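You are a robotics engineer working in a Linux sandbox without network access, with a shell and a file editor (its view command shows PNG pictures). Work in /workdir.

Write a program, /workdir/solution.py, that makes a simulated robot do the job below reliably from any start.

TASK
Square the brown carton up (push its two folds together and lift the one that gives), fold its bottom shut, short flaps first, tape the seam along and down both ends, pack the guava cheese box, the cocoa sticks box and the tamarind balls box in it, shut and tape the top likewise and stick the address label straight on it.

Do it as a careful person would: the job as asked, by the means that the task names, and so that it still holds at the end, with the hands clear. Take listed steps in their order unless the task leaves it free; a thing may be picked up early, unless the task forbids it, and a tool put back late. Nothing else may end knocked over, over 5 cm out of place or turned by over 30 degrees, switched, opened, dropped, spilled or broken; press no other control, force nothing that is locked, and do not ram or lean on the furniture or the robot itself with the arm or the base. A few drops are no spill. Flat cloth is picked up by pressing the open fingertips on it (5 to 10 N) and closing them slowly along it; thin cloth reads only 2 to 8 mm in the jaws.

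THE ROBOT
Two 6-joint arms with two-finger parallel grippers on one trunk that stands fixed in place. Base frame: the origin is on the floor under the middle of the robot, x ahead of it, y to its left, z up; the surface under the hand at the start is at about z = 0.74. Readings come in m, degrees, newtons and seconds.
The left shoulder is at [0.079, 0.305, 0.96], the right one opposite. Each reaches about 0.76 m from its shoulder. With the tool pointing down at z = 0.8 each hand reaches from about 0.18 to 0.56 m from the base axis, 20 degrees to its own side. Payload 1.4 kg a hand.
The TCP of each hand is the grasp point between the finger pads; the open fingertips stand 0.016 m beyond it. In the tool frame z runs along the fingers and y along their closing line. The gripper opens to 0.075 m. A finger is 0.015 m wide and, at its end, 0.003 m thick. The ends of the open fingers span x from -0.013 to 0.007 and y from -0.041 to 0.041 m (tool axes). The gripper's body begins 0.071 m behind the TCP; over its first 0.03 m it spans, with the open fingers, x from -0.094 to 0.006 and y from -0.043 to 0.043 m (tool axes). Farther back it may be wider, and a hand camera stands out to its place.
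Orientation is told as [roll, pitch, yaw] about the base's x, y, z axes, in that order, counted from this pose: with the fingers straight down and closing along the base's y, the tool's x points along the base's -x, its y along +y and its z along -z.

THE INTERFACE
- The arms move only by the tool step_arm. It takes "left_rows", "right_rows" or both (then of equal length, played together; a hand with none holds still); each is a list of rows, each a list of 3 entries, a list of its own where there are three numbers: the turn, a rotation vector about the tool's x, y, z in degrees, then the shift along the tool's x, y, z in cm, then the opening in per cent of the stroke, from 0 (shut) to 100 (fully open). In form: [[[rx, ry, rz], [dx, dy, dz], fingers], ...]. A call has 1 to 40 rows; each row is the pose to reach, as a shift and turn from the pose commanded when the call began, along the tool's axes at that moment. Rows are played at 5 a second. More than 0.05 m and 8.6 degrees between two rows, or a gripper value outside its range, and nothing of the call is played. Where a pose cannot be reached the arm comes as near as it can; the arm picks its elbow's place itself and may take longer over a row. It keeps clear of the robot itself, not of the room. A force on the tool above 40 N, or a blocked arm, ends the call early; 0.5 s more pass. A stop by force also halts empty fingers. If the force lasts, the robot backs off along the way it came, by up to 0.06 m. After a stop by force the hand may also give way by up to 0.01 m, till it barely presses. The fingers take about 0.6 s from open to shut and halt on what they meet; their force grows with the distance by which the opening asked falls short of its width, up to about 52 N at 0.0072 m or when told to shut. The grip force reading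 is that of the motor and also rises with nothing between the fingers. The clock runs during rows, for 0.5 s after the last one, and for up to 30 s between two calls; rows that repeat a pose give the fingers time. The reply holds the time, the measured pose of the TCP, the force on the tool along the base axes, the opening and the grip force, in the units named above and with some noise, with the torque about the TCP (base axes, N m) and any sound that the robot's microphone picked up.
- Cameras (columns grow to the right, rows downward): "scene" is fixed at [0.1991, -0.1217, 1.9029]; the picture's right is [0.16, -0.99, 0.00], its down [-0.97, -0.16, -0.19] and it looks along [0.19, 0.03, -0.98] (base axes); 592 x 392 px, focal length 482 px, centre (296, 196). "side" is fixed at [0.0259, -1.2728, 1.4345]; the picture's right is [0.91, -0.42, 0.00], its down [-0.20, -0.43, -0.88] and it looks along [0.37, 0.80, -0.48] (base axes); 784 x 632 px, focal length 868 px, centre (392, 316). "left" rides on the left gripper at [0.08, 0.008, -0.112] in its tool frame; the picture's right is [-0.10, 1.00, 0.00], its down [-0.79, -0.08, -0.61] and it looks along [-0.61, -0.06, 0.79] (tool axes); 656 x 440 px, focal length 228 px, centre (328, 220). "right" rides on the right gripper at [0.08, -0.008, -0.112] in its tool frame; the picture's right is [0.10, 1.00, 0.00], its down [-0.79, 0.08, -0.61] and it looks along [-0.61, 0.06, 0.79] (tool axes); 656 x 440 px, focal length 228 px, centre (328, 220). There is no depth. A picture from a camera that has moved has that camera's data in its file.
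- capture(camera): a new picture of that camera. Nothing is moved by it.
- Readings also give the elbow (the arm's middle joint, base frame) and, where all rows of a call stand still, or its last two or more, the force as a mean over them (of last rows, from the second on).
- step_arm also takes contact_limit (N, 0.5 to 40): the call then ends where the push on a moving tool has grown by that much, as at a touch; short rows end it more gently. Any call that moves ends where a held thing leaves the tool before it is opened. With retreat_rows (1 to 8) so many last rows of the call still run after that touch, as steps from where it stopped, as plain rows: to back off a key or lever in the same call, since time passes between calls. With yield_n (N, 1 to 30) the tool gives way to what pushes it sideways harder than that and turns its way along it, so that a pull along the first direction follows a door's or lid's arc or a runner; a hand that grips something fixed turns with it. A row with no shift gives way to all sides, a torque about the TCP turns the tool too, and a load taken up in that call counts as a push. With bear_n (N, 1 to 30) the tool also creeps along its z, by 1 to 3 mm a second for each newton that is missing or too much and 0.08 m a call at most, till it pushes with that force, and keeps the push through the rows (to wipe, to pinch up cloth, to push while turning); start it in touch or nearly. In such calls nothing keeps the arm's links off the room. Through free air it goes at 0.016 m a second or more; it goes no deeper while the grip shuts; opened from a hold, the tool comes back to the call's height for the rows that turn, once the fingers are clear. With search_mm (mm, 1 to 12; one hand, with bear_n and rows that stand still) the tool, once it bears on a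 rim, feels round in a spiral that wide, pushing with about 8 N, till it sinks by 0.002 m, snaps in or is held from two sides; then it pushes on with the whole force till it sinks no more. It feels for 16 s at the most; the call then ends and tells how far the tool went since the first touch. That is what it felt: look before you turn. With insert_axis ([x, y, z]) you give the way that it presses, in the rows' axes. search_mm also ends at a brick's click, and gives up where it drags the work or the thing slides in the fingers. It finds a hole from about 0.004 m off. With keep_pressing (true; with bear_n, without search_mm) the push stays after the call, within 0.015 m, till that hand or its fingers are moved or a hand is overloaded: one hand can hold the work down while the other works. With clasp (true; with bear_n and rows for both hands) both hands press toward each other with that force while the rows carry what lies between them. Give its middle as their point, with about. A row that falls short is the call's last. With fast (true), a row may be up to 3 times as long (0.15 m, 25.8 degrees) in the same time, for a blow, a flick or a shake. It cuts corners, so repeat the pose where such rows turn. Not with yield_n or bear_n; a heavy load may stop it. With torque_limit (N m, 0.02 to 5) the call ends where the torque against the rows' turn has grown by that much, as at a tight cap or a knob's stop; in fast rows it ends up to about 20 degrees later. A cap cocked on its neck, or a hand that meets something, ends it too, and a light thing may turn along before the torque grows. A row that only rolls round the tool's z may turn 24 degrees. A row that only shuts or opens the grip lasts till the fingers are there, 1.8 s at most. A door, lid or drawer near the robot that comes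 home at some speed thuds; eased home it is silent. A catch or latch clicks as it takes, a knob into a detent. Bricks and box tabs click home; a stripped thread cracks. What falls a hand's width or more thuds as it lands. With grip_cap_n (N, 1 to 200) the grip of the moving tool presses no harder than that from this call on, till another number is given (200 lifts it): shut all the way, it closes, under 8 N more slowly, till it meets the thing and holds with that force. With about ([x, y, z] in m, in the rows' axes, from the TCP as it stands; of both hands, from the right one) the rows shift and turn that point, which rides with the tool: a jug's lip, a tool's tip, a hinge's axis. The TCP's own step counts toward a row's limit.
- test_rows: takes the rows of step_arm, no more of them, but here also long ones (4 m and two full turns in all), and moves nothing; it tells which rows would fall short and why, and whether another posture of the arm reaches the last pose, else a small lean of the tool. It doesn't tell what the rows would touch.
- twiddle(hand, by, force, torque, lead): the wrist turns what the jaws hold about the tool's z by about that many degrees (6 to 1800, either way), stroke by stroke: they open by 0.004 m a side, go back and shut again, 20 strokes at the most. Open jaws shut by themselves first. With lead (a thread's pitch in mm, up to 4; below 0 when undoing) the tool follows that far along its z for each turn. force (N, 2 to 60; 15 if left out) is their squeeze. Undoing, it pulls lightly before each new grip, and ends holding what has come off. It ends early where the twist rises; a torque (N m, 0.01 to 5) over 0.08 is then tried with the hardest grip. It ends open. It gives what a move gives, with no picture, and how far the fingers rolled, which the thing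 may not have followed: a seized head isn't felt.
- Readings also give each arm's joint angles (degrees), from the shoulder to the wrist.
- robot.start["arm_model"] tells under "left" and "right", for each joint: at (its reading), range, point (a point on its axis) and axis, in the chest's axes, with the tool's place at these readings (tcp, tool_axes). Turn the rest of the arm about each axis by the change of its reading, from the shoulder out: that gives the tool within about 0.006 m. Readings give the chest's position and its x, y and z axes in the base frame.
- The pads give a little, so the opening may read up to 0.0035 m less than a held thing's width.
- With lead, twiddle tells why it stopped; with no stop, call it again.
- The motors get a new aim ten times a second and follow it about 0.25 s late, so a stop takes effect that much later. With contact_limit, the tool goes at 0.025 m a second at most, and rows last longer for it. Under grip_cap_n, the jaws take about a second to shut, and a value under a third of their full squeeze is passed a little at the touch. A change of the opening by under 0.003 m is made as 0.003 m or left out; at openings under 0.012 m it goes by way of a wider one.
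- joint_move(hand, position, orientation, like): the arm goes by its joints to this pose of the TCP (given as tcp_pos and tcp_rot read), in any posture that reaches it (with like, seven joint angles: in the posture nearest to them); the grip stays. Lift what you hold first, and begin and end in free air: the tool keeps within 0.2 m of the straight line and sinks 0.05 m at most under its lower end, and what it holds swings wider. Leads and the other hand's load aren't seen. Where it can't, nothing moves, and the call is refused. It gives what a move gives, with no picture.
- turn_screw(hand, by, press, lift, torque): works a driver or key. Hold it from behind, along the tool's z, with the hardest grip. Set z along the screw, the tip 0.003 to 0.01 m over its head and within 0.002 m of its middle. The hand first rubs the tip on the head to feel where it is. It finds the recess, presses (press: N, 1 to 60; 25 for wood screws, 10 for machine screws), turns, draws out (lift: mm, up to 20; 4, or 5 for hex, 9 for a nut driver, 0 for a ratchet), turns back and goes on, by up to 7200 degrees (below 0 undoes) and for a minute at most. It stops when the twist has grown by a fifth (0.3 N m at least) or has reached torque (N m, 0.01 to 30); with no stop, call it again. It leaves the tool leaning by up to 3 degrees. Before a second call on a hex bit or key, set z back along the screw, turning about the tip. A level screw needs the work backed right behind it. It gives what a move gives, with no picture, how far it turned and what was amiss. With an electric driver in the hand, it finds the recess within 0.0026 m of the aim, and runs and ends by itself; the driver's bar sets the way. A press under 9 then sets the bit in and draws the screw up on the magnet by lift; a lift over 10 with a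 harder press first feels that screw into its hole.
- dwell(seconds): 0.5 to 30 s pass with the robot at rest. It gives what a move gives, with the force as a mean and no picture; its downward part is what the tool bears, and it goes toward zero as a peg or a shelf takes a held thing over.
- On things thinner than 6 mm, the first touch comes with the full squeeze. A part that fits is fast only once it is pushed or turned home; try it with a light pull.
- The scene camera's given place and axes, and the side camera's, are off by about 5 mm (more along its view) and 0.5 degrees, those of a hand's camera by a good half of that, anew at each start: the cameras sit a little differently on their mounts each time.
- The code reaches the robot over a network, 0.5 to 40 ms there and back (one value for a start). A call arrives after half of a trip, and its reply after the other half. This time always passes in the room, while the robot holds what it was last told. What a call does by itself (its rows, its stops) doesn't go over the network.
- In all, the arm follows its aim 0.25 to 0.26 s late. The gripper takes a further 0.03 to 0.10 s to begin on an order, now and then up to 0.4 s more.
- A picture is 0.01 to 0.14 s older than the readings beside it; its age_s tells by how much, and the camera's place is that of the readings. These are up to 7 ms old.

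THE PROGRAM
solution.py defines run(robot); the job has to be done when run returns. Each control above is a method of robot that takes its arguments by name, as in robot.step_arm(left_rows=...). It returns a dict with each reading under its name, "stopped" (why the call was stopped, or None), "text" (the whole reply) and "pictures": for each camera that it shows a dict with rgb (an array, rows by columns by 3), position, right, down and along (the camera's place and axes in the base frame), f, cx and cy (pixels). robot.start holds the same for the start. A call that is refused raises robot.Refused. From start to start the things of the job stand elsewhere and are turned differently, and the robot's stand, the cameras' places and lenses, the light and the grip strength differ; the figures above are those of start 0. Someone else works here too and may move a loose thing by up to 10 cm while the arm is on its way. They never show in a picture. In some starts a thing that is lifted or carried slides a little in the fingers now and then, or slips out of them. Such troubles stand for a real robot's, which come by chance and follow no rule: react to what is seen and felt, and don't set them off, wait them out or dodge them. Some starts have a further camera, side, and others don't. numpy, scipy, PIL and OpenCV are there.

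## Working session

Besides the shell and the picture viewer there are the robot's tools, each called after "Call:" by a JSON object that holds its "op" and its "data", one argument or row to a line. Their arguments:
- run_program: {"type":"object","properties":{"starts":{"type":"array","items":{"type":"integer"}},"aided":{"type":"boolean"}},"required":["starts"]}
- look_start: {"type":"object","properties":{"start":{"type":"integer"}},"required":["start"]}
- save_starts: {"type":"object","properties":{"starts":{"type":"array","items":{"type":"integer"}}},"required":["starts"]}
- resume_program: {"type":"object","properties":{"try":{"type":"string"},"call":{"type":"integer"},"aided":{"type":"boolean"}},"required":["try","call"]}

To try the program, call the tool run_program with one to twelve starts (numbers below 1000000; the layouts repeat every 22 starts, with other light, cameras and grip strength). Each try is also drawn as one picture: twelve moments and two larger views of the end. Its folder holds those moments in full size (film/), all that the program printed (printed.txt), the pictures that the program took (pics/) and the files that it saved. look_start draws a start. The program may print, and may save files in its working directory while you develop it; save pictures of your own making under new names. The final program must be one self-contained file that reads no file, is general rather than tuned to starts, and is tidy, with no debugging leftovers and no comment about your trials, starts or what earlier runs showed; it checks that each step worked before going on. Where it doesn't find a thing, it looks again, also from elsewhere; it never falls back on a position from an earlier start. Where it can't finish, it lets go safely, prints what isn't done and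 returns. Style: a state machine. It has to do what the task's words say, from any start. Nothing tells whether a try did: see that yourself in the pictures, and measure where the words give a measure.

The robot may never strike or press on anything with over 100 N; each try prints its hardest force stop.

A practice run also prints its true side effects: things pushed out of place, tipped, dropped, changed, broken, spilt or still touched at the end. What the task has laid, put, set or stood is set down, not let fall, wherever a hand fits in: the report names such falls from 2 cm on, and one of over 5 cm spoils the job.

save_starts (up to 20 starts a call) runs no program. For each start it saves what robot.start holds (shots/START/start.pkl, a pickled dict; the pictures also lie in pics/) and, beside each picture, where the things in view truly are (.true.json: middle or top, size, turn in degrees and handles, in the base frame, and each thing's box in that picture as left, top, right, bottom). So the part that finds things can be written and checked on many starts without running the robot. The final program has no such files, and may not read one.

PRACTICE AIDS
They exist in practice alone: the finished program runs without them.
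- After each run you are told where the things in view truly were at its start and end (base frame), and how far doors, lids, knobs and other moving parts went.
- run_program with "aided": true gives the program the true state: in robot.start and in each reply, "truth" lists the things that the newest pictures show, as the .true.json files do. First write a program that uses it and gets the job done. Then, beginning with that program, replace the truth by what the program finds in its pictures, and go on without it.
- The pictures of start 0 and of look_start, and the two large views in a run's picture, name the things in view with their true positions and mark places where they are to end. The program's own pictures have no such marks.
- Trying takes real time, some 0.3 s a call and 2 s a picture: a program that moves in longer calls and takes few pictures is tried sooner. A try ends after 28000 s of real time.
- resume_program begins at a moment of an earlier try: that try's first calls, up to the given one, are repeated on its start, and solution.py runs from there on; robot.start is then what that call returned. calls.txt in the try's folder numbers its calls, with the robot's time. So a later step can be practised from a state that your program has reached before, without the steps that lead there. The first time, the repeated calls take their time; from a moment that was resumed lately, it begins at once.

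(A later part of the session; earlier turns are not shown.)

```bash
cd /workdir && ./T
```

```text
== 212:  [334] peek trouble [.422 -.191 .861] -8 [334] t=527 end, real 853 cpu 130 
 [260] right hand out of reach, approached as far as the arm can: row 13 (row 13: joint 4 at its end (1 is at the shoulder); short by .011 m and 6.0 d
 [274] right hand out of reach, approached as far as the arm can: row 11 (row 11: joint 4 at its end (1 is at the shoulder); short by .006 m and 5.0 d
 [288] right hand out of reach, approached as far as the arm can: row 11 (row 11: joint 4 at its end (1 is at the shoulder); short by .006 m and 5.0 d
 [302] right hand out of reach, approached as far as the arm can: row 11 (row 11: joint 4 at its end (1 is at the shoulder); short by .005 m and 5.0 d
 [255] brown .81 [.427 -.192] -88.5 | [.423 -.191 .861] -89.0 w90.2 b 0 0 -0 -1 top 0 1 -0 _
 shape .83 [.427 -.19] -89 90 -1 1 1 1 -1 1 -1 0
[255] t=395 fold the bottom shut
 [260] right hand out of reach, approached as far as the arm can: row 13 (row 13: joint 4 at its end (1 is at the shoulder); short by .011 m and 6.0 degrees)
 TROUBLE: right hand out of reach, approached as far as the arm can: row 13 (row 13: joint 4 at its end (1 is at the shoulder); short by .011 m and 6.0 degrees) [fold_flaps:2280, fold_short_flaps:2309, approach:1384, travel:1177, ]
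 TROUBLE: right hand out of reach, approached as far as the arm can: row 11 (row 11: joint 4 at its end (1 is at the shoulder); short by .006 m and 5.0 degrees)
 TROUBLE: right hand out of reach, approached as far as the arm can: row 11 (row 11: joint 4 at its end (1 is at the shoulder); short by .006 m and 5.0 degrees)
 TROUBLE: right hand out of reach, approached as far as the arm can: row 11 (row 11: joint 4 at its end (1 is at the shoulder); short by .005 m and 5.0 degrees)
 TROUBLE: right hand out of reach, approached as far as the arm can: row 11 (row 11: joint 4 at its end (1 is at the shoulder); short by .007 m and 5.0 degrees)
 TROUBLE: right hand out of reach, approached as far as the arm can: row 11 (row 11: joint 4 at its end (1 is at the shoulder); short by .003 m and 3.0 degrees)
== 224: Done. [859] t=1413 end, real 2290 cpu 275 
 again: the brown carton has moved
[352] t=552 put the tape gun down
 [360] tape .77 [.437 -.619] 26.0 | [.433 -.624 26]
[360] t=565 lay the carton on its end
 [365] brown .68 [.423 -.117] -86.4 | [.422 -.122 .862] -87.0 w_ b 90 90 90 90 top 0 -1 -0 2
 TROUBLE: the right hand missed the flap [lay_on_end:2269, tumble:2226, carry:2173, pinch:1428]
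== 225: Done. [784] t=1198 end, real 1813 cpu 141 
 [81] stopped in row 3 (left hand): the held thing left the tool
 [533] stopped in row 7 (left hand): the held thing left the tool
 [53] tamar .88 [.394 .039] -44.4 | [.393 .037 136]
 [69] tamar .77 [.29 .14] -89.9 | [.29 .14 90]
 [73] cocoa .86 [.556 .018] -12.2 | [.559 .014 168]
 TROUBLE: the left hand has lost what it held [make_room:1943, keep_clear:1952, set_aside:2472, carry_box:1518, ]
 TROUBLE: the left hand has lost what it held [pack:2493, set_aside:2472, carry_box:1520, put_down:1489, travel:1177, ]
== 226: Done. [756] t=1194 end, real 1911 cpu 156 
 again: the tamarind balls box has moved
== 227: Not done: lay the carton on its end; sta [729] t=1331 end, real 2363 cpu 637 
 again: the brown carton has moved
 again: the brown carton has moved
 again: the brown carton has moved
 again: the brown carton has moved
[340] t=531 put the tape gun down
 [348] tape .79 [.459 -.615] 28.6 | [.469 -.605 30]
[348] t=546 lay the carton on its end
 [353] brown .74 [.427 -.114] -85.8 | [.425 -.105 .862] -84.0 w_ b 90 90 90 90 top 0 -1 0 1
 TROUBLE: the right hand missed the flap [lay_on_end:2269, tumble:2226, carry:2173, pinch:1428]
 TROUBLE: the right hand missed the flap [lay_on_end:2269, tumble:2226, carry:2173, pinch:1428]
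 TROUBLE: the right hand missed the flap [lay_on_end:2269, tumble:2226, carry:2173, pinch:1428]
 TROUBLE: the right hand missed the flap [lay_on_end:2269, tumble:2226, carry:2173, pinch:1428]
 TROUBLE: the right hand missed the flap [lay_on_end:2269, tumble:2226, carry:2173, pinch:1428]
== 228: Done. [882] t=1296 end, real 1967 cpu 130 
 again: the tamarind balls box has moved
== 229: Not done: lay the carton on its end; sta [745] t=1170 end, real 1757 cpu 222 
 again: the brown carton has moved
 again: the brown carton has moved
 again: the brown carton has moved
[360] t=548 put the tape gun down
 [368] tape .80 [.482 -.59] 30.1 | [.481 -.589 31]
[368] t=561 lay the carton on its end
 [373] brown .62 [.414 -.113] -86.6 | [.413 -.113 .862] -86.0 w89.8 b 90 90 90 90 top 0 -1 -0 2
 TROUBLE: the right hand missed the flap [lay_on_end:2269, tumble:2226, carry:2173, pinch:1428]
 TROUBLE: the right hand missed the flap [lay_on_end:2269, tumble:2226, carry:2173, pinch:1428]
 TROUBLE: the right hand missed the flap [lay_on_end:2269, tumble:2226, carry:2173, pinch:1428]
 TROUBLE: the right hand missed the flap [lay_on_end:2269, tumble:2226, carry:2173, pinch:1428]
 TROUBLE: the right hand missed the flap [lay_on_end:2269, tumble:2226, carry:2173, pinch:1428]
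== 230: Done. [756] t=1190 end, real 1796 cpu 142 
== 231: Done. [883] t=1351 end, real 2262 cpu 284 
 [303] stopped in row 5 (right hand): the held thing left the tool
 [313] tape LOST .03 [.431 -.629] 21.4 | [.417 -.649 19]
 shape .87 [.424 -.13] -86 91 88 52 88 42 -1 3 -1 -3
[290] t=463 tape the bottom
 [294] tape .83 [.426 -.631] 21.9 | [.427 -.629 22]
 TROUBLE: the right hand has lost what it held [tape:2390, ]
== 232: Done. [942] t=1499 end, real 2259 cpu 226 
 again: the brown carton has moved
[450] t=686 put the tape gun down
 [458] tape .82 [.412 -.574] 30.5 | [.415 -.575 30]
[458] t=699 lay the carton on its end
 [463] brown .74 [.431 -.113] -85.6 | [.43 -.116 .862] -86.0 w_ b 90 90 90 90 top 0 -1 -0 2
 TROUBLE: the right hand missed the flap [lay_on_end:2269, tumble:2226, carry:2173, pinch:1428]
== 233: Done. [832] t=1306 end, real 2088 cpu 186 
 [160] stopped in row 7 (right hand): the force on the tool passed its limit at 40 N
 [145] brown .96 [.413 -.201] -97.4 | [.403 -.202 .746] None w2.0 b 0 0 -0 0 top 0 0 -0 0
[145] t=230 square the carton up
 [153] brown .97 [.412 -.202] -97.6 | [.403 -.202 .746] -97.0 w2.0 b 0 0 -0 _ top 0 0 -0 0
 TROUBLE: stopped in row 7 (right hand): the force on the tool passed its limit at 40 N [square:2045, push_folds:2117, gives:2103, ]
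== 234: Done. [825] t=1278 end, real 2111 cpu 188 
```

```bash
cd /workdir; ls; cat cfg.json; wc -l parts/*.py job.py; ./T 161 2>&1 | tail -40
```

```text
D
G
L
M
R
T
__pycache__
_r.sh
_t.py
_t2.py
_t3.py
body.py
build.py
cfg.json
crop.py
dev.py
dry.py
ed.py
exp.py
feas.py
harness.py
job.py
kin.py
lay
layout.py
map.py
mklay.py
mont.py
parts
pics
resurvey.py
rig.py
runs
shots
solution.py
start0
stub.py
syn
tmp
vis.py
{"fails":5}
   182 parts/a_geometry.py
   167 parts/b_arm.py
   255 parts/c_things.py
   267 parts/d_vision.py
   166 parts/e_world.py
   247 parts/f_rig.py
   517 parts/g_skills.py
   865 parts/h_job.py
  2680 job.py
  5346 total
 TROUBLE: the right hand missed the flap [lay_on_end:2269, tumble:2226, carry:2173, pinch:1428]
 TROUBLE: the right hand missed the flap [lay_on_end:2269, tumble:2226, carry:2173, pinch:1428]
 TROUBLE: the right hand missed the flap [lay_on_end:2269, tumble:2226, carry:2173, pinch:1428]
== 228: Done. [882] t=1296 end, real 1967 cpu 130 
 again: the tamarind balls box has moved
== 229: Not done: lay the carton on its end; sta [745] t=1170 end, real 1757 cpu 222 
 again: the brown carton has moved
 again: the brown carton has moved
 again: the brown carton has moved
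[360] t=548 put the tape gun down
 [368] tape .80 [.482 -.59] 30.1 | [.481 -.589 31]
[368] t=561 lay the carton on its end
 [373] brown .62 [.414 -.113] -86.6 | [.413 -.113 .862] -86.0 w89.8 b 90 90 90 90 top 0 -1 -0 2
 TROUBLE: the right hand missed the flap [lay_on_end:2269, tumble:2226, carry:2173, pinch:1428]
 TROUBLE: the right hand missed the flap [lay_on_end:2269, tumble:2226, carry:2173, pinch:1428]
 TROUBLE: the right hand missed the flap [lay_on_end:2269, tumble:2226, carry:2173, pinch:1428]
 TROUBLE: the right hand missed the flap [lay_on_end:2269, tumble:2226, carry:2173, pinch:1428]
 TROUBLE: the right hand missed the flap [lay_on_end:2269, tumble:2226, carry:2173, pinch:1428]
== 230: Done. [756] t=1190 end, real 1796 cpu 142 
== 231: Done. [883] t=1351 end, real 2262 cpu 284 
 [303] stopped in row 5 (right hand): the held thing left the tool
 [313] tape LOST .03 [.431 -.629] 21.4 | [.417 -.649 19]
 shape .87 [.424 -.13] -86 91 88 52 88 42 -1 3 -1 -3
[290] t=463 tape the bottom
 [294] tape .83 [.426 -.631] 21.9 | [.427 -.629 22]
 TROUBLE: the right hand has lost what it held [tape:2390, ]
== 232: Done. [942] t=1499 end, real 2259 cpu 226 
 again: the brown carton has moved
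[450] t=686 put the tape gun down
 [458] tape .82 [.412 -.574] 30.5 | [.415 -.575 30]
[458] t=699 lay the carton on its end
 [463] brown .74 [.431 -.113] -85.6 | [.43 -.116 .862] -86.0 w_ b 90 90 90 90 top 0 -1 -0 2
 TROUBLE: the right hand missed the flap [lay_on_end:2269, tumble:2226, carry:2173, pinch:1428]
== 233: Done. [832] t=1306 end, real 2088 cpu 186 
 [160] stopped in row 7 (right hand): the force on the tool passed its limit at 40 N
 [145] brown .96 [.413 -.201] -97.4 | [.403 -.202 .746] None w2.0 b 0 0 -0 0 top 0 0 -0 0
[145] t=230 square the carton up
 [153] brown .97 [.412 -.202] -97.6 | [.403 -.202 .746] -97.0 w2.0 b 0 0 -0 _ top 0 0 -0 0
 TROUBLE: stopped in row 7 (right hand): the force on the tool passed its limit at 40 N [square:2045, push_folds:2117, gives:2103, ]
== 234: Done. [825] t=1278 end, real 2111 cpu 188 
```

```bash
cd /workdir; grep -n "def pinch" -A60 parts/g_skills.py | head -150; grep -n "def carry" -A70 parts/h_job.py | head -150
```

```text
129:    def pinch(self, arm):
130-        self.rig.grip(arm, 0)
131-        if arm.opening < 0.001:
132-            raise Trouble(f'the {arm.name} hand missed the flap')
133-
134-    def braces(self, arm, carton, other_poses, offsets=(-0.01, -0.04, 0.04), enough=30):
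135-        """Poses on the carton's shut upper side, clear of where the other hand has to go; and their ease."""
136-        rig, other, roof = self.rig, self.rig.other(arm), carton.roof
137-        obstacles = self.world.obstacles([self.carton], also=[carton])
138-        beside = np.vstack([other.bulk(pose) for pose in other_poses])
139-
140-        def ease(pose):
141-            return least(lambda: rig.ease(arm, [pose.raised(0.012)], obstacles, BRACE_JAWS),
142-                         lambda: 8 + 1000 * min(ball_gap(arm.bulk(way, BRACE_JAWS), beside)
143-                                                for way in (pose.raised(0.02), pose.pressing(-BRACE * UP))))
144-
145-        return ranked((tip_at(roof @ (x, y, 0), aim(arm.side * azimuth, dip, arm.side * roll))
146-                       for x in offsets for y in (0, -0.03, -0.045, 0.03) for roll in (-40, -20, -60, 45)
147-                       for azimuth in (*range(-30, -106, -15), -15) for dip in (56, 62, 48, 40)), ease, enough)
148-
149-    def brace(self, arm, other_poses, **where):
150-        """Hold the carton down."""
151-        rig, options = self.rig, itertools.islice(self.braces(arm, self.carton, other_poses, **where), 60)
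152-        pose = next((pose for pose, _ in options
153-                     if not any(rig.would_clash(arm, way, other_poses)
154-                                for way in (pose.pressing(-(BRACE + 2) * UP), pose.raised(0.02)))), None)
155-        if not pose:
156-            raise Trouble('there is no way to hold the carton down')
157-        rig.travel(arm, pose.raised(0.02), BRACE_JAWS)
158-        rig.move(arm, pose, pose.pressing(-BRACE * UP), speed=0.05)
159-
160-    def unbrace(self, arm):
161-        if arm.goal.wrench.any():
162-            self.rig.move_together({hand: [hand.goal.raised(0), hand.goal.raised(0.02 * (hand is arm))]
163-                                    for hand in self.rig.arms})
164-            self.park(arm)
165-
166-    def wedge_in(self, arm, ready, taken):
167-        """Hold the carton down, and push the jaws over the end of a long flap that it stands on.
168-
169-        One finger has to swing the short flap in. That catches on a long flap which leans inward,
170-        and comes free as the carton is swayed.
171-        """
172-        rig, helper, way = self.rig, self.rig.other(arm), unit(taken.p - ready.p)
173-        self.brace(helper, [ready, taken])
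174-        held, across = helper.goal, self.carton.pose.R[:, 1]
175-        self.close_in({arm: [ready, ready.toward(taken, 0.75)]})
176-        for sway in (-3, -4.5, -6, -7.5, -3, -1.5, 0, 1.5, 3, 4.5):
177-            if (arm.lag - helper.lag) @ way > 0.007:
178-                rig.move(arm, ready.toward(taken, 0.1))
179-                rig.move(helper, held.pressing(sway * across - BRACE * UP))
180-                rig.move(arm, ready.toward(taken, 0.75))
181-        rig.move_together({arm: [taken], helper: [held]}, 0.05)
182-        rig.push_home(arm, way)
183-
184-    def release(self, arm):
185-        """Let go of the thing held, which stands on something, and rise from it."""
186-        jaws = arm.load.jaws
187-        arm.shed_load()
188-        self.rig.grip(arm, jaws)
189-        self.rig.move(arm, arm.goal.raised(HOVER))
341:    def carry(self, beds, places):
342-        """Carry the carton by a flap to one of these places, to lie on one of these walls or to stand."""
343-        rig, carton = self.rig, self.carton
344-        plan = self.plan_haul(carton, beds, places)[0]
345-        if not plan:
346-            raise Trouble('there is no way to carry the carton')
347-        place, lift, haul = plan
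348-        arm, after, body = haul.arm, haul.pinch.carton.at(place), carton.middle.inverse() @ haul.start
349-        helper = rig.other(arm)
350-        self.park(helper)
351-        self.approach(carton, {arm: haul.way_in()[0]}, Pinch.JAWS)
352-        haul.start = carton.middle @ body
353-        ready, taken = haul.way_in()[1:]
354-        if haul.pinch.by_end:
355-            self.wedge_in(arm, ready, taken)
356-        else:
357-            self.close_in({arm: [ready, taken]})
358-        self.pinch(arm)
359-        self.unbrace(helper)
360-        rig.move(arm, *[frame @ haul.pinch.pose for frame in haul.flight(after.middle, lift)])
361-        down, clear = haul.way_out(after.middle)
362-        rig.move(arm, down, speed=0.04)
363-        carton.x, carton.bed = after.x, after.bed
364-        if haul.pinch.by_end:
365-            self.brace(helper, [down, clear])
366-        rig.grip(arm, 0.014 if haul.pinch.by_end else Pinch.JAWS)
367-        rig.move(arm, clear)
368-        self.unbrace(helper)
369-        if carton.bed is None:
370-            carton.name_sides(BENCH_YAW)
371-        self.look_over()
372-
373-    def centre(self, slack=0.025):
374-        """Set the standing carton on the bench, unless it stands there."""
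375-        carton = self.carton
376-        if carton.pose.is_near(self.bench, slack, 250 * slack):
377-            return
378-        self.keep_clear()
379-        if carton.filled or carton.upper.max() > 30:
380-            self.slide_clasped()
381-        else:
382-            self.carry([None], [self.bench, self.bench.turned(rz(180))])
383-        if not carton.pose.is_near(self.bench, 0.025, 6):
384-            raise Moved('the carton is not on the bench yet')
385-
386-    def slide_clasped(self):
387-        """Clasp the standing carton by its end walls between the fingertips, and slide it to the bench."""
388-        rig, carton = self.rig, self.carton
389-        obstacles, force = self.world.obstacles([carton]), 4 + 3 * carton.filled
390-
391-        def way(arm, swing, dip, roll):
392-            inward = np.array([arm.side, 0, 0])
393-            point = carton.stance().p - (carton.LENGTH / 2 + carton.CARD / 2) * inward
394-            touch = tip_at(point, aim(90 - arm.side * (90 - swing), dip, roll))
395-            places = [carton.pose.toward(self.bench, share) for share in np.linspace(0, 1, 5)]
396-            return ([places[0] @ touch.moved(-gap * inward) for gap in (0.04, 0.025, 0)]
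397-                    + [(place @ touch).pressing(force * place.R @ inward) for place in places]
398-                    + [places[-1] @ touch.moved(-gap * inward) for gap in (0, 0.04)])
399-
400-        holds = {arm: choose(itertools.product((10, 25, 40, -5), (40, 52, 30, 62), (0, 180, 90, -90)),
401-                             lambda hold: rig.ease(arm, way(arm, *hold), obstacles, 0), 'clasp the carton', 12)
402-                 for arm in rig.arms}
403-        self.approach(carton, {arm: way(arm, *hold)[0] for arm, hold in holds.items()}, 0)
404-        self.close_in({arm: way(arm, *hold)[1:] for arm, hold in holds.items()}, 0.03)
405-        carton.put(self.bench)
406-        self.look_over()
407-
408-    def tumble(self, *beds):
409-        """Give the carton a quarter turn, on to one of these walls or to stand."""
410-        turns = sorted(range(0, 360, 15), key=lambda turn: abs(nearest(turn, 0)))
411-        self.carry(beds, [self.bench @ Pose((0, -back, 0), rz(turn)) for back in (0, 0.03, 0.06) for turn in turns])
```

```bash
cd /workdir; cat R G M T; sed -n 1,400p runs/161_start227/log.txt | grep -n "lay the carton on its end" 
```

```text
#!/bin/bash
# R try call [state] [stop] : set cfg for a resume
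python3 -c "
import json,sys; a=sys.argv[1:]+['','']; json.dump({'resume':f'/workdir/runs/{a[0]}/st/{a[1]}.pkl','state':a[2],'stop':a[3],'exp':'$EXP','step':{k.split(':')[0]:int(k.split(':')[1]) for k in '$STEP'.split()},'cams':'${CAMS:-side}'.split()},open('/workdir/cfg.json','w'))" "$@"; ls /workdir/runs/$1/st/$2.pkl
#!/bin/bash
# logs of the last run(s); S = start, N lines, W width, X exclude, I include
r=$(ls runs | tail -1 | cut -d_ -f1); for d in runs/${1:-$r}_start${S:-*}; do echo "== $d"; sed -E "s/ +/ /g; s/\[ /[/g; s/ \]/]/g; s/([0-9])\.([] ])/\1\2/g; s/\b0\.([0-9])/.\1/g; s/nan/_/g; s/botLFRB/b/; s/(mid|yaw) //g; s/ wall / w/" $d/log.txt | cut -c1-${W:-200} | grep -vE "${X:-zzzz}" | grep -E "${I:-.}" | tail -${N:-60}; done
#!/usr/bin/env python3
# M run:n,n,... [run:n,...]  -> packs the harness pictures into tmp/a.png
import sys,glob
from PIL import Image,ImageDraw
ims=[]
for a in sys.argv[1:]:
    r,ns=a.split(':')
    for n in ns.split(','):
        for f in sorted(glob.glob(f'/workdir/runs/{r.replace("_","_start")}/im/'+(f'{int(n):04d}*.png' if n.isdigit() else f'*{n}.png'))):
            im=Image.open(f); ImageDraw.Draw(im).text((3,3),r+':'+f.split('/')[-1][:-4],fill=(255,255,0)); ims.append(im)
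x=y=h=0; P=[]
for im in ims:
    if x+im.width>1800: x=0; y+=h; h=0
    P.append((im,x,y)); x+=im.width; h=max(h,im.height)
out=Image.new('RGB',(max(x+im.width for im,x,_ in P),y+h))
for im,x,y in P: out.paste(im,(x,y))
out.save('/workdir/tmp/a.png')
#!/bin/bash
# summary of the last run: troubles with context, and the end
r=$(ls runs | tail -1 | cut -d_ -f1); for d in runs/${1:-$r}_start${S:-*}; do s=${d#*start}; S=$s N=999 W=330 ./G ${1:-$r} | sed -E "s/'(move|stepwise|move_together|play):[0-9]+',? ?//g; s/'//g; s/; the commanded pose is now the measured one//; s/ \(the readings are from after the stop\)//" > tmp/log; echo "== $s: $(tail -2 tmp/log | cut -c1-40 | tr '\n' ' ')"; grep -E "has moved|LOST|reach,|stopped in|thud" tmp/log | grep -v -E "TROUBLE|While" | cut -c1-150 | head -${H:-4}; grep -B${B:-4} -m1 TROUBLE tmp/log | grep -vE "LOST|^ \[[0-9]+\] stopped"; grep TROUBLE tmp/log | tail -n +2 | cut -c1-160; grep -A12 Traceback tmp/log | tail -5; done
50:[348] t=546 lay the carton on its end
54:While trying to lay the carton on its end: the right hand missed the flap.
55:[409] t=656 lay the carton on its end
58:[414] t=691 lay the carton on its end
65:While trying to lay the carton on its end: the right hand missed the flap.
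66:[494] t=835 lay the carton on its end
69:[499] t=859 lay the carton on its end
76:While trying to lay the carton on its end: the right hand missed the flap.
77:[579] t=1007 lay the carton on its end
80:[584] t=1043 lay the carton on its end
87:While trying to lay the carton on its end: the right hand missed the flap.
88:[664] t=1187 lay the carton on its end
91:[669] t=1223 lay the carton on its end
95:While trying to lay the carton on its end: the right hand missed the flap.
96:Not done: lay the carton on its end; stand it on its bottom; pack the first box; pack the second box; pack the third box; fold the top shut; tape the top; put the tape gun back; lay the label on; press the label down
```

```bash
cd /workdir; sed -n 1,128p parts/g_skills.py; sed -n 408,450p parts/h_job.py
```

```text
# ------------------------------------------------------------------------------ skills

HOVER = 0.07
BOX_GRIP = 16
BRACE, BRACE_JAWS = 15, 0.02


class Skills:
    """Looking at things, picking them up and putting them down."""

    def __init__(self, robot):
        self.world = World()
        self.rig = Rig(robot, self.world)
        self.left, self.right = self.rig.arms
        self.carton, self.gun, self.label = self.world.carton, self.world.gun, self.world.label

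    def park(self, *arms):
        for arm in arms:
            self.rig.travel(arm, arm.tool(np.array([35.0 * arm.side, 0, 80, 40, 0, 0])), FULL_OPENING)

    def recover(self):
        """Stop pressing, put down what is held and draw the hands back, as far as each of that goes."""
        arms = sorted(self.rig.arms, key=lambda arm: bool(arm.load))
        for arm, step in [*itertools.product(arms, [self.withdraw]), *itertools.product(arms, [self.put_back, self.park])]:
            try:
                step(arm)
            except Trouble as trouble:
                print(f'While drawing the {arm.name} hand back: {trouble}.')

    def withdraw(self, arm):
        """Take a hand a little way off what it touches or pinches."""
        rig, obstacles = self.rig, self.world.obstacles()
        if rig.room(arm, arm.joints(arm.pose), obstacles) < 0.015:
            pose = arm.pose
            rig.move(arm, pose)
            if not arm.load and arm.opening > arm.jaws + 0.001:
                rig.grip(arm, min(arm.opening + 0.015, FULL_OPENING))
            ways = [pose.backed(back).raised(up) for back, up in ((0.04, 0.01), (0.03, 0.03), (0, 0.05), (0.02, 0.15))]
            rig.move(arm, best_of(ways, lambda way: rig.ease(arm, [way], obstacles))[0] or ways[0], speed=0.05)

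    def put_back(self, arm):
        if arm.load and arm.load is not self.label:
            self.put_down(arm, arm.load.pose)

    def face(self, arm, target, dips=(60, 45, 75), distances=(0.3, 0.36, 0.25, 0.45)):
        """Bring a hand to where its camera has a point in plain view."""
        obstacles, other = self.world.obstacles(), self.rig.other(arm)
        beside = other.bulk(other.goal)
        options = (viewpoint(target, aim(arm.bearing(target) + arm.side * swing, dip), distance)
                   for distance in distances for dip in dips for swing in (-25, 0, -45, 20))
        pose = choose(options, lambda pose: min(self.rig.ease(arm, [pose], obstacles, FULL_OPENING),
                                                1000 * ball_gap(arm.balls(arm.joints(pose)), beside)),
                      'get a look', 15)
        self.rig.travel(arm, pose, FULL_OPENING)

    def find(self, thing, *arms):
        """Find a thing with the scene camera and these hands' cameras, or else from elsewhere."""
        rig = self.rig
        views = [rig.look(owner) for owner in (rig.scene, *arms)]
        if self.world.locate(thing, views):
            return views
        for arm in rig.arms:
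            if not arm.load:
                self.park(arm)
        views = [rig.look(rig.scene)]
        for arm in rig.arms:
            if not arm.load:
                with contextlib.suppress(Trouble):
                    self.face(arm, thing.pose.p, distances=(0.36, 0.45, 0.6))
                views.append(rig.look(arm))
                self.park(arm)
        if not self.world.locate(thing, views):
            raise Trouble(f'the {thing.name} is not to be seen')
        return views

    def take_stock(self):
        """Look for those of the loose things that are not seen where they were."""
        world, views = self.world, [self.rig.look(self.rig.scene)]
        for thing in world.things:
            if thing.on_table and is_gone(thing, world.evidence(thing, views)):
                world.locate(thing, views)

    def approach(self, thing, poses, jaws):
        """Bring hands to poses that were planned for a thing, and see that it is still there."""
        planned = thing.pose
        jaws = jaws if isinstance(jaws, dict) else dict.fromkeys(poses, jaws)
        for arm, pose in poses.items():
            self.rig.travel(arm, pose, jaws[arm])
        self.find(thing, *poses)
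        if not thing.pose.is_near(planned, 0.015, 8):
            raise Moved(f'the {thing.name} has moved')
        for arm, pose in poses.items():
            self.rig.travel(arm, pose, jaws[arm])

    def seems_moved(self, thing, arm):
        """Whether a hand's picture casts doubt on a thing's place."""
        seen, view = copy.deepcopy(thing), self.rig.look(arm)
        evidence = {(seen, view): self.world.evidence(thing, [view])[thing, view]}
        fit({seen: thing.x}, evidence, (30, 20, 12, 8, 5, 3))
        return is_gone(thing, evidence) or not seen.pose.is_near(thing.pose, 0.012, 10)

    def close_in(self, ways, speed=0.05):
        """Go to the first pose of each hand's way, settle there and go on slowly."""
        self.rig.move_together({arm: way[:1] for arm, way in ways.items()})
        self.rig.settle(*ways)
        self.rig.move_together({arm: way[1:] for arm, way in ways.items()}, speed)

    def touch_down(self, arm, pose):
        """Set the fingertips down on what lies under a pose; gives how much higher that is."""
        self.close_in({arm: [pose.raised(0.014), pose.raised(-0.003).pressing(-3 * UP)]}, 0.03)
        return (arm.pose @ TIP - pose @ TIP)[2]

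    def take(self, arm, thing, grip, force=200, away=Pose.raised):
        """Grasp a thing, as a rule from above; grip is the tool's pose in the thing's frame."""
        for wary in (True, False):
            self.approach(thing, {arm: away(thing.pose @ grip, HOVER)}, thing.jaws)
            pose = thing.pose @ grip
            self.rig.move(arm, away(pose, 0.04))
            if not (wary and self.seems_moved(thing, arm)):
                self.close_in({arm: [away(pose, 0.04), pose]})
                if not (wary and self.seems_moved(thing, arm)):
                    break
            self.rig.move(arm, away(pose, HOVER))
        self.rig.grip(arm, 0, force)
        if arm.opening < thing.thinnest:
            raise Trouble(f'the {arm.name} hand missed the {thing.name}')
        arm.load, arm.grip, thing.on_table, thing.handled = thing, grip, False, True

    def tumble(self, *beds):
        """Give the carton a quarter turn, on to one of these walls or to stand."""
        turns = sorted(range(0, 360, 15), key=lambda turn: abs(nearest(turn, 0)))
        self.carry(beds, [self.bench @ Pose((0, -back, 0), rz(turn)) for back in (0, 0.03, 0.06) for turn in turns])

    def push_into_reach(self):
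        """Push the lying carton away along an arc, till a hand has room to take its upper flap."""
        rig, carton, arm = self.rig, self.carton, self.right
        obstacles = self.world.obstacles([carton], TABLE - 0.1)

        def places(length, radius):
            pivot = Pose((radius, 0, 0))
            return [carton.pose @ pivot.turned(rz(-math.degrees(arc / radius))) @ pivot.inverse()
                    for arc in np.linspace(0, length, 5)]

        def way(length, radius):
            fingers = tip_at((-0.1 ** 2 / radius, -0.135, 0.132), aim(90, 88))
            return [carton.pose @ fingers.moved((0, -0.02, 0))] + [place @ fingers for place in places(length, radius)]

        def ease(arc):
            return least(lambda: min(1000 * obstacles.gap(placed(place, carton.balls)) for place in places(*arc)[2:]) - 5,
                         lambda: rig.ease(arm, way(*arc), obstacles),
                         lambda: self.plan_haul(carton.at(places(*arc)[-2]), [None], [self.bench])[1])

        arc = choose(itertools.product((0.02, 0.035, 0.05, 0.07, 0.1), (0.2, 0.13, 0.4, 2)), ease, 'get at the carton', 5)
        self.park(self.left)
        self.approach(carton, {arm: way(*arc)[0].raised(0.035)}, FULL_OPENING)
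        poses = way(*arc)
        self.close_in({arm: poses + [poses[-2].raised(0.03)]})
        carton.put(places(*arc)[-1])
        self.look_over()

    def stand_up(self):
        carton = self.carton
        self.keep_clear()
        if carton.bed == carton.FRONT and self.plan_haul(carton, [None], [self.bench])[1] < 2:
            self.push_into_reach()
            raise Moved('the carton has been pushed into reach')
        if carton.bed is not None:
            self.tumble(None)
        self.centre(0.012)

    def lay_on_end(self):
```

```bash
cd /workdir; cat harness.py; cat exp.py; ls runs/161_start227 runs/161_start227/im | head -80; sed -n 345,412p runs/161_start227/calls.txt | cut -c1-260
```

```text
"""Dev wrapper: runs job.STATES with logging, overlays, pickles and resume."""
import os,sys,glob,pickle,traceback,time,json
from dev import *
CFG=json.load(open('/workdir/cfg.json'))
def log(*a):
    with open('log.txt','a') as f: print(*a,file=f)
class Spy:
    def __init__(s,robot): s.r=robot; s.start=robot.start; s.Refused=robot.Refused; s.n=0; s.t=robot.start['time']; s.truth={}; s.fresh=set()
    def __getattr__(s,name):
        def f(**kw):
            try: r=getattr(s.r,name)(**kw)
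            except s.Refused as e: log('   REFUSED',name,e); raise
            s.n+=1; s.t=r.get('time',s.t)
            if name!='capture': s.fresh=set()
            else:
                for t in r.get('truth') or []: k=t['name'].replace('brown carton ',''); s.truth[k]=t; s.fresh.add(k)
            h=[l for l in r['text'].splitlines() if l.startswith('heard')]
            if r.get('stopped') or h not in ([],['heard: rip']) or 'out of reach' in r['text']: log(f'   [{s.n}]',r.get('stopped') or '',*h,*[l[:200] for l in r['text'].splitlines() if 'out of reach' in l])
            return r
        return f
def carton_truth(spy):
    t={k:v for k,v in spy.truth.items() if k in spy.fresh}; g=lambda n:t.get(n,{}).get('now',np.nan); c=t.get('brown carton',{})
    P=[(np.array(t[a]['pivot'])+t[b]['pivot'])/2 for a,b in(('front top flap','back bottom flap'),('back top flap','front bottom flap'),('left top flap','right bottom flap'),('right top flap','left bottom flap')) if a in t and b in t]
    f=lambda l:' '.join(f'{v:.0f}' for v in l)
    return f"mid {np.mean(P,0) if P else None} yaw {c.get('yaw')} wall {g('left wall'):.1f} botLFRB {f([g(x+' bottom flap') for x in('left','front','right','back')])} top {f([g(x+' top flap') for x in('left','front','right','back')])}"
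def instrument(spy):
    os.makedirs('im',exist_ok=True); os.makedirs('st',exist_ok=True)
    locate=World.locate
    def loc(w,thing,views,*a,**k):
        before=thing.x.copy()
        if len(views)<=3 or thing is w.boxes[-1]: pickle.dump((w,thing,views,spy.truth),open(f'im/{spy.n:04d}.pkl','wb'))
        ok=locate(w,thing,views,*a,**k)
        if len(views)>3 and ok: return ok
        tr=''
        if thing is w.carton: tr=carton_truth(spy)
        elif thing in true_xy(spy.truth,w): tr=true_xy(spy.truth,w)[thing]
        ag=outline_match(w.evidence(thing,views))
        if len(views)>1 or not ok: log(f'  [{spy.n}] {thing.name[:5]} {"" if ok else "LOST"} {ag:.2f}',thing.x[:2],f'{thing.x[2]:.1f}','|',tr)
        if 1<len(views)<=3: sheet([overlay(v,[thing],at=thing.blocks().mean((0,1)),half=0.22 if thing in(w.carton,w.gun) else 0.12,px=300) for v in views],f'im/{spy.n:04d}.png')
        return ok
    World.locate=loc; fs=World.fit_shape
    def fit_shape(w,views):
        r=fs(w,views); log(f'      shape {outline_match(w.evidence(w.carton,views)):.2f}',w.carton.x[:2],' '.join(f'{v:.0f}' for v in w.carton.x[2:])); return r
    World.fit_shape=fit_shape
    def peek(j,tag='',cams=('side','scene')):
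        ims=[]
        for c in cams:
            if c in spy.start['pictures'] or c!='side' or getattr(j,'has_side',0):
                p=spy.capture(camera=c)['pictures'][c]; v=View(p,{'left':j.left,'right':j.right}.get(c) or Mount(),j.rig.arms,{})
                ims.append(overlay(v,[],at=j.carton.middle.p+(0,0,0.03),half=0.24,px=300))
        sheet(ims,f'im/{spy.n:04d}p.png')
        log(f'  [{spy.n}] peek {tag}',carton_truth(spy),*[f'{a.name[0]} err {((a.pose@TIP-a.goal@TIP)*1e3).round()}' for a in j.rig.arms])
    Job.peek=peek; job.log=log; rl=Strip.roll
    def roll(s,st,rips):
        try: rl(s,st,rips)
        finally: log(f'  [{spy.n}] roll',(s.offset*1e3).round(),s.rig.heard.count('rip'),'of',rips,f'seat {(s.seat.x-s.seat.first)[0]*1e3:.0f} {s.seat.x[3]:.1f}')
    Strip.roll=roll; ke=Skills.seems_moved; ft=job.fit
    def keep_eye_on(j,thing,arm):
        def fit(priors,ev,*a):
            ft(priors,ev,*a); (s,v),=ev; d=norm(s.x[:2]-thing.x[:2])*1e3; g=(agreement(ev,thing.pose@inner_points(thing)[None])<-0.2).mean()
            if d>5 or g>0.2 or abs(s.x[2]-thing.x[2])>4: log(f'  [{spy.n}] eye {thing.name[:5]} {d:.0f} mm {s.x[2]-thing.x[2]:.0f} deg gone {g:.2f}'); sheet([overlay(v,[s])],f'im/{spy.n:04d}e.png')
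        job.fit=fit
        try: return ke(j,thing,arm)
        finally: job.fit=ft
    Skills.seems_moved=keep_eye_on
    mt=Rig.move_together
    def stepwise(rig,ways,*a,**k):
        t=next(t for t in traceback.extract_stack()[::-1] if t.filename.endswith(('job.py','exp.py')) and t.name!='move'); n=len(next(iter(ways.values())))
        every=CFG.get('step',{}).get(t.name)
        if not every:
            mt(rig,ways,*a,**k)
            if t.name=='swing':
                b=spy.job.carton.base.inverse(); log('     swing',*[f'{a.name[0]} lag {(b.R@a.lag*1e3).round()}' for a in rig.arms])
                if CFG.get('swing'): spy.job.peek('',('side','scene','left','right'))
            return
        for i in range(0,n,every):
            mt(rig,{arm:w[i:i+every] for arm,w in ways.items()},*a,**k); spy.job.peek(f'{t.name}:{t.lineno}/{min(i+every,n)}',CFG.get('cams',['side']))
    Rig.move_together=stepwise
def run(robot):
    spy=Spy(robot); instrument(spy); k=0
    if robot.start['time']>0:
        j,k,spy.n,spy.truth=load(CFG['resume']); j.rig.robot=spy
        k=[n for n,*_ in job.STATES].index(CFG.get('state') or k)
    else: j=Job(spy); j.has_side='side' in robot.start['pictures']
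    fails=0; rounds=0; spy.job=j
    def save(name):
        j.rig.robot=None; pickle.dump((j,name,spy.n,spy.truth),open(f'st/{spy.n}.pkl','wb')); j.rig.robot=spy
    if CFG.get('exp'):
        import exp
        try: exp.run(j,log,save)
        except Exception: log(traceback.format_exc()[-600:])
        return save('survey the table')
    class Stop(Exception): pass
    def wrap(name,f):
        def step(j):
            nonlocal fails
            save(name)
            if name==CFG.get('stop'): raise Stop
            log(f'[{spy.n}] t={spy.t:.0f} {name}')
            try: f(j)
            except Moved as e: log('   again:',e); raise
            except Trouble as e:
                log('   TROUBLE:',e,[f'{t.name}:{t.lineno}' for t in traceback.extract_tb(e.__traceback__)[1:]]); fails+=1; j.peek('trouble',('side','scene','left','right'))
                if fails>CFG.get('fails',0): raise Stop
                raise
            if f is Job.survey: log('   ',errs(spy.truth,j.world))
        return name,step
    job.STATES[:]=[wrap(*s) for s in job.STATES]; job.print=log; t0=time.time()
    try: j.run(k)
    except Stop: pass
    except Exception: log(traceback.format_exc())
    log(f'[{spy.n}] t={spy.t:.0f} end, real {time.time()-t0:.0f} cpu {time.process_time():.0f}')
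from dev import *
def run(j,log,save):
    rig,a,g=j.rig,j.right,j.gun
    goal=(g.pose@a.grip).raised(0.03)
    job.RANDOM=np.random.default_rng(0)
    Q=rig.route(a,a.joints(goal),0); a.trim=np.zeros(6); start=a.goal
    for n in (40,47,54,33):
        if not a.load:
            for _ in range(4):
                try: j.take_gun(); break
                except Moved as e: log('again',e)
            rig.move(a,a.goal.raised(0.07)); rig.travel(a,start)
        rig.move(a,*[a.tool(q) for q in Q[:n]],speed=0.2); a.shed_load(); rig.grip(a,0.075)
        j.recover(); log('dropped at',n,g.x)
        for _ in range(4):
            try: j.put_gun_down(); break
            except Moved as e: log('again',e); j.peek('',('side','scene'))
            except Trouble as e: log('TROUBLE',e,[f'{t.name}:{t.lineno}' for t in traceback.extract_tb(e.__traceback__)[1:]]); j.peek('',('side','scene','right')); j.recover()
        log('now',g.x); save('put the tape gun down')
import traceback
runs/161_start227:
calls.txt
film
film.png
im
log.txt
pics
printed.txt
solution.py
st

runs/161_start227/im:
0005.pkl
0047.pkl
0053.pkl
0053.png
0069.pkl
0069.png
0073.pkl
0073.png
0089.pkl
0089.png
0094.pkl
0094.png
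0102.pkl
0102.png
0106.pkl
0106.png
0112.pkl
0112.png
0115.pkl
0115.png
0121.pkl
0121.png
0125.pkl
0125.png
0132.pkl
0132.png
0140.pkl
0140.png
0164.pkl
0164.png
0170.pkl
0170.png
0184.pkl
0184.png
0192.pkl
0192.png
0203.pkl
0203.png
0236.pkl
0236.png
0240.pkl
0240.png
0254.pkl
0254.png
0348.pkl
0348.png
0353.pkl
0353.png
0401p.png
0414.pkl
0414.png
0423.pkl
0423.png
0433.pkl
0433.png
0438.pkl
0438.png
0486p.png
0499.pkl
0499.png
0508.pkl
0508.png
0518.pkl
0518.png
0523.pkl
0523.png
0571p.png
0584.pkl
345 544.5 s step_arm
346 546.1 s step_arm
347 546.1 s capture
348 546.1 s capture
349 546.3 s capture
350 578.8 s step_arm
351 581.0 s step_arm
352 581.0 s capture
353 581.0 s capture
354 585.8 s test_rows
355 585.8 s test_rows
356 588.4 s step_arm
357 591.5 s step_arm
358 594.2 s step_arm
359 595.2 s step_arm
360 596.1 s step_arm
361 597.4 s step_arm
362 598.3 s step_arm
363 599.5 s step_arm
364 600.4 s step_arm
365 601.3 s step_arm
366 602.3 s step_arm
367 603.3 s step_arm
368 604.2 s step_arm
369 605.1 s step_arm
370 606.0 s step_arm
371 607.0 s step_arm
372 607.9 s step_arm
373 608.8 s step_arm
374 609.7 s step_arm
375 611.0 s step_arm
376 612.0 s step_arm
377 612.9 s step_arm
378 613.8 s step_arm
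379 614.7 s step_arm
380 615.6 s step_arm
381 616.6 s step_arm
382 617.5 s step_arm
383 618.4 s step_arm
384 619.3 s step_arm
385 620.3 s step_arm
386 621.2 s step_arm
387 622.1 s step_arm
388 623.0 s step_arm
389 624.0 s step_arm
390 624.9 s step_arm
391 625.8 s step_arm
392 627.1 s step_arm
393 628.4 s step_arm
394 629.5 s step_arm
395 630.6 s step_arm
396 631.7 s step_arm
397 633.0 s step_arm
398 633.1 s capture
399 633.3 s capture
400 633.4 s capture
401 633.4 s capture
402 636.3 s step_arm
403 638.1 s step_arm
404 640.0 s step_arm
405 644.1 s step_arm
406 646.7 s step_arm
407 649.7 s step_arm
408 652.5 s step_arm
409 655.6 s step_arm
410 655.6 s capture
411 688.1 s step_arm
412 691.1 s step_arm
```

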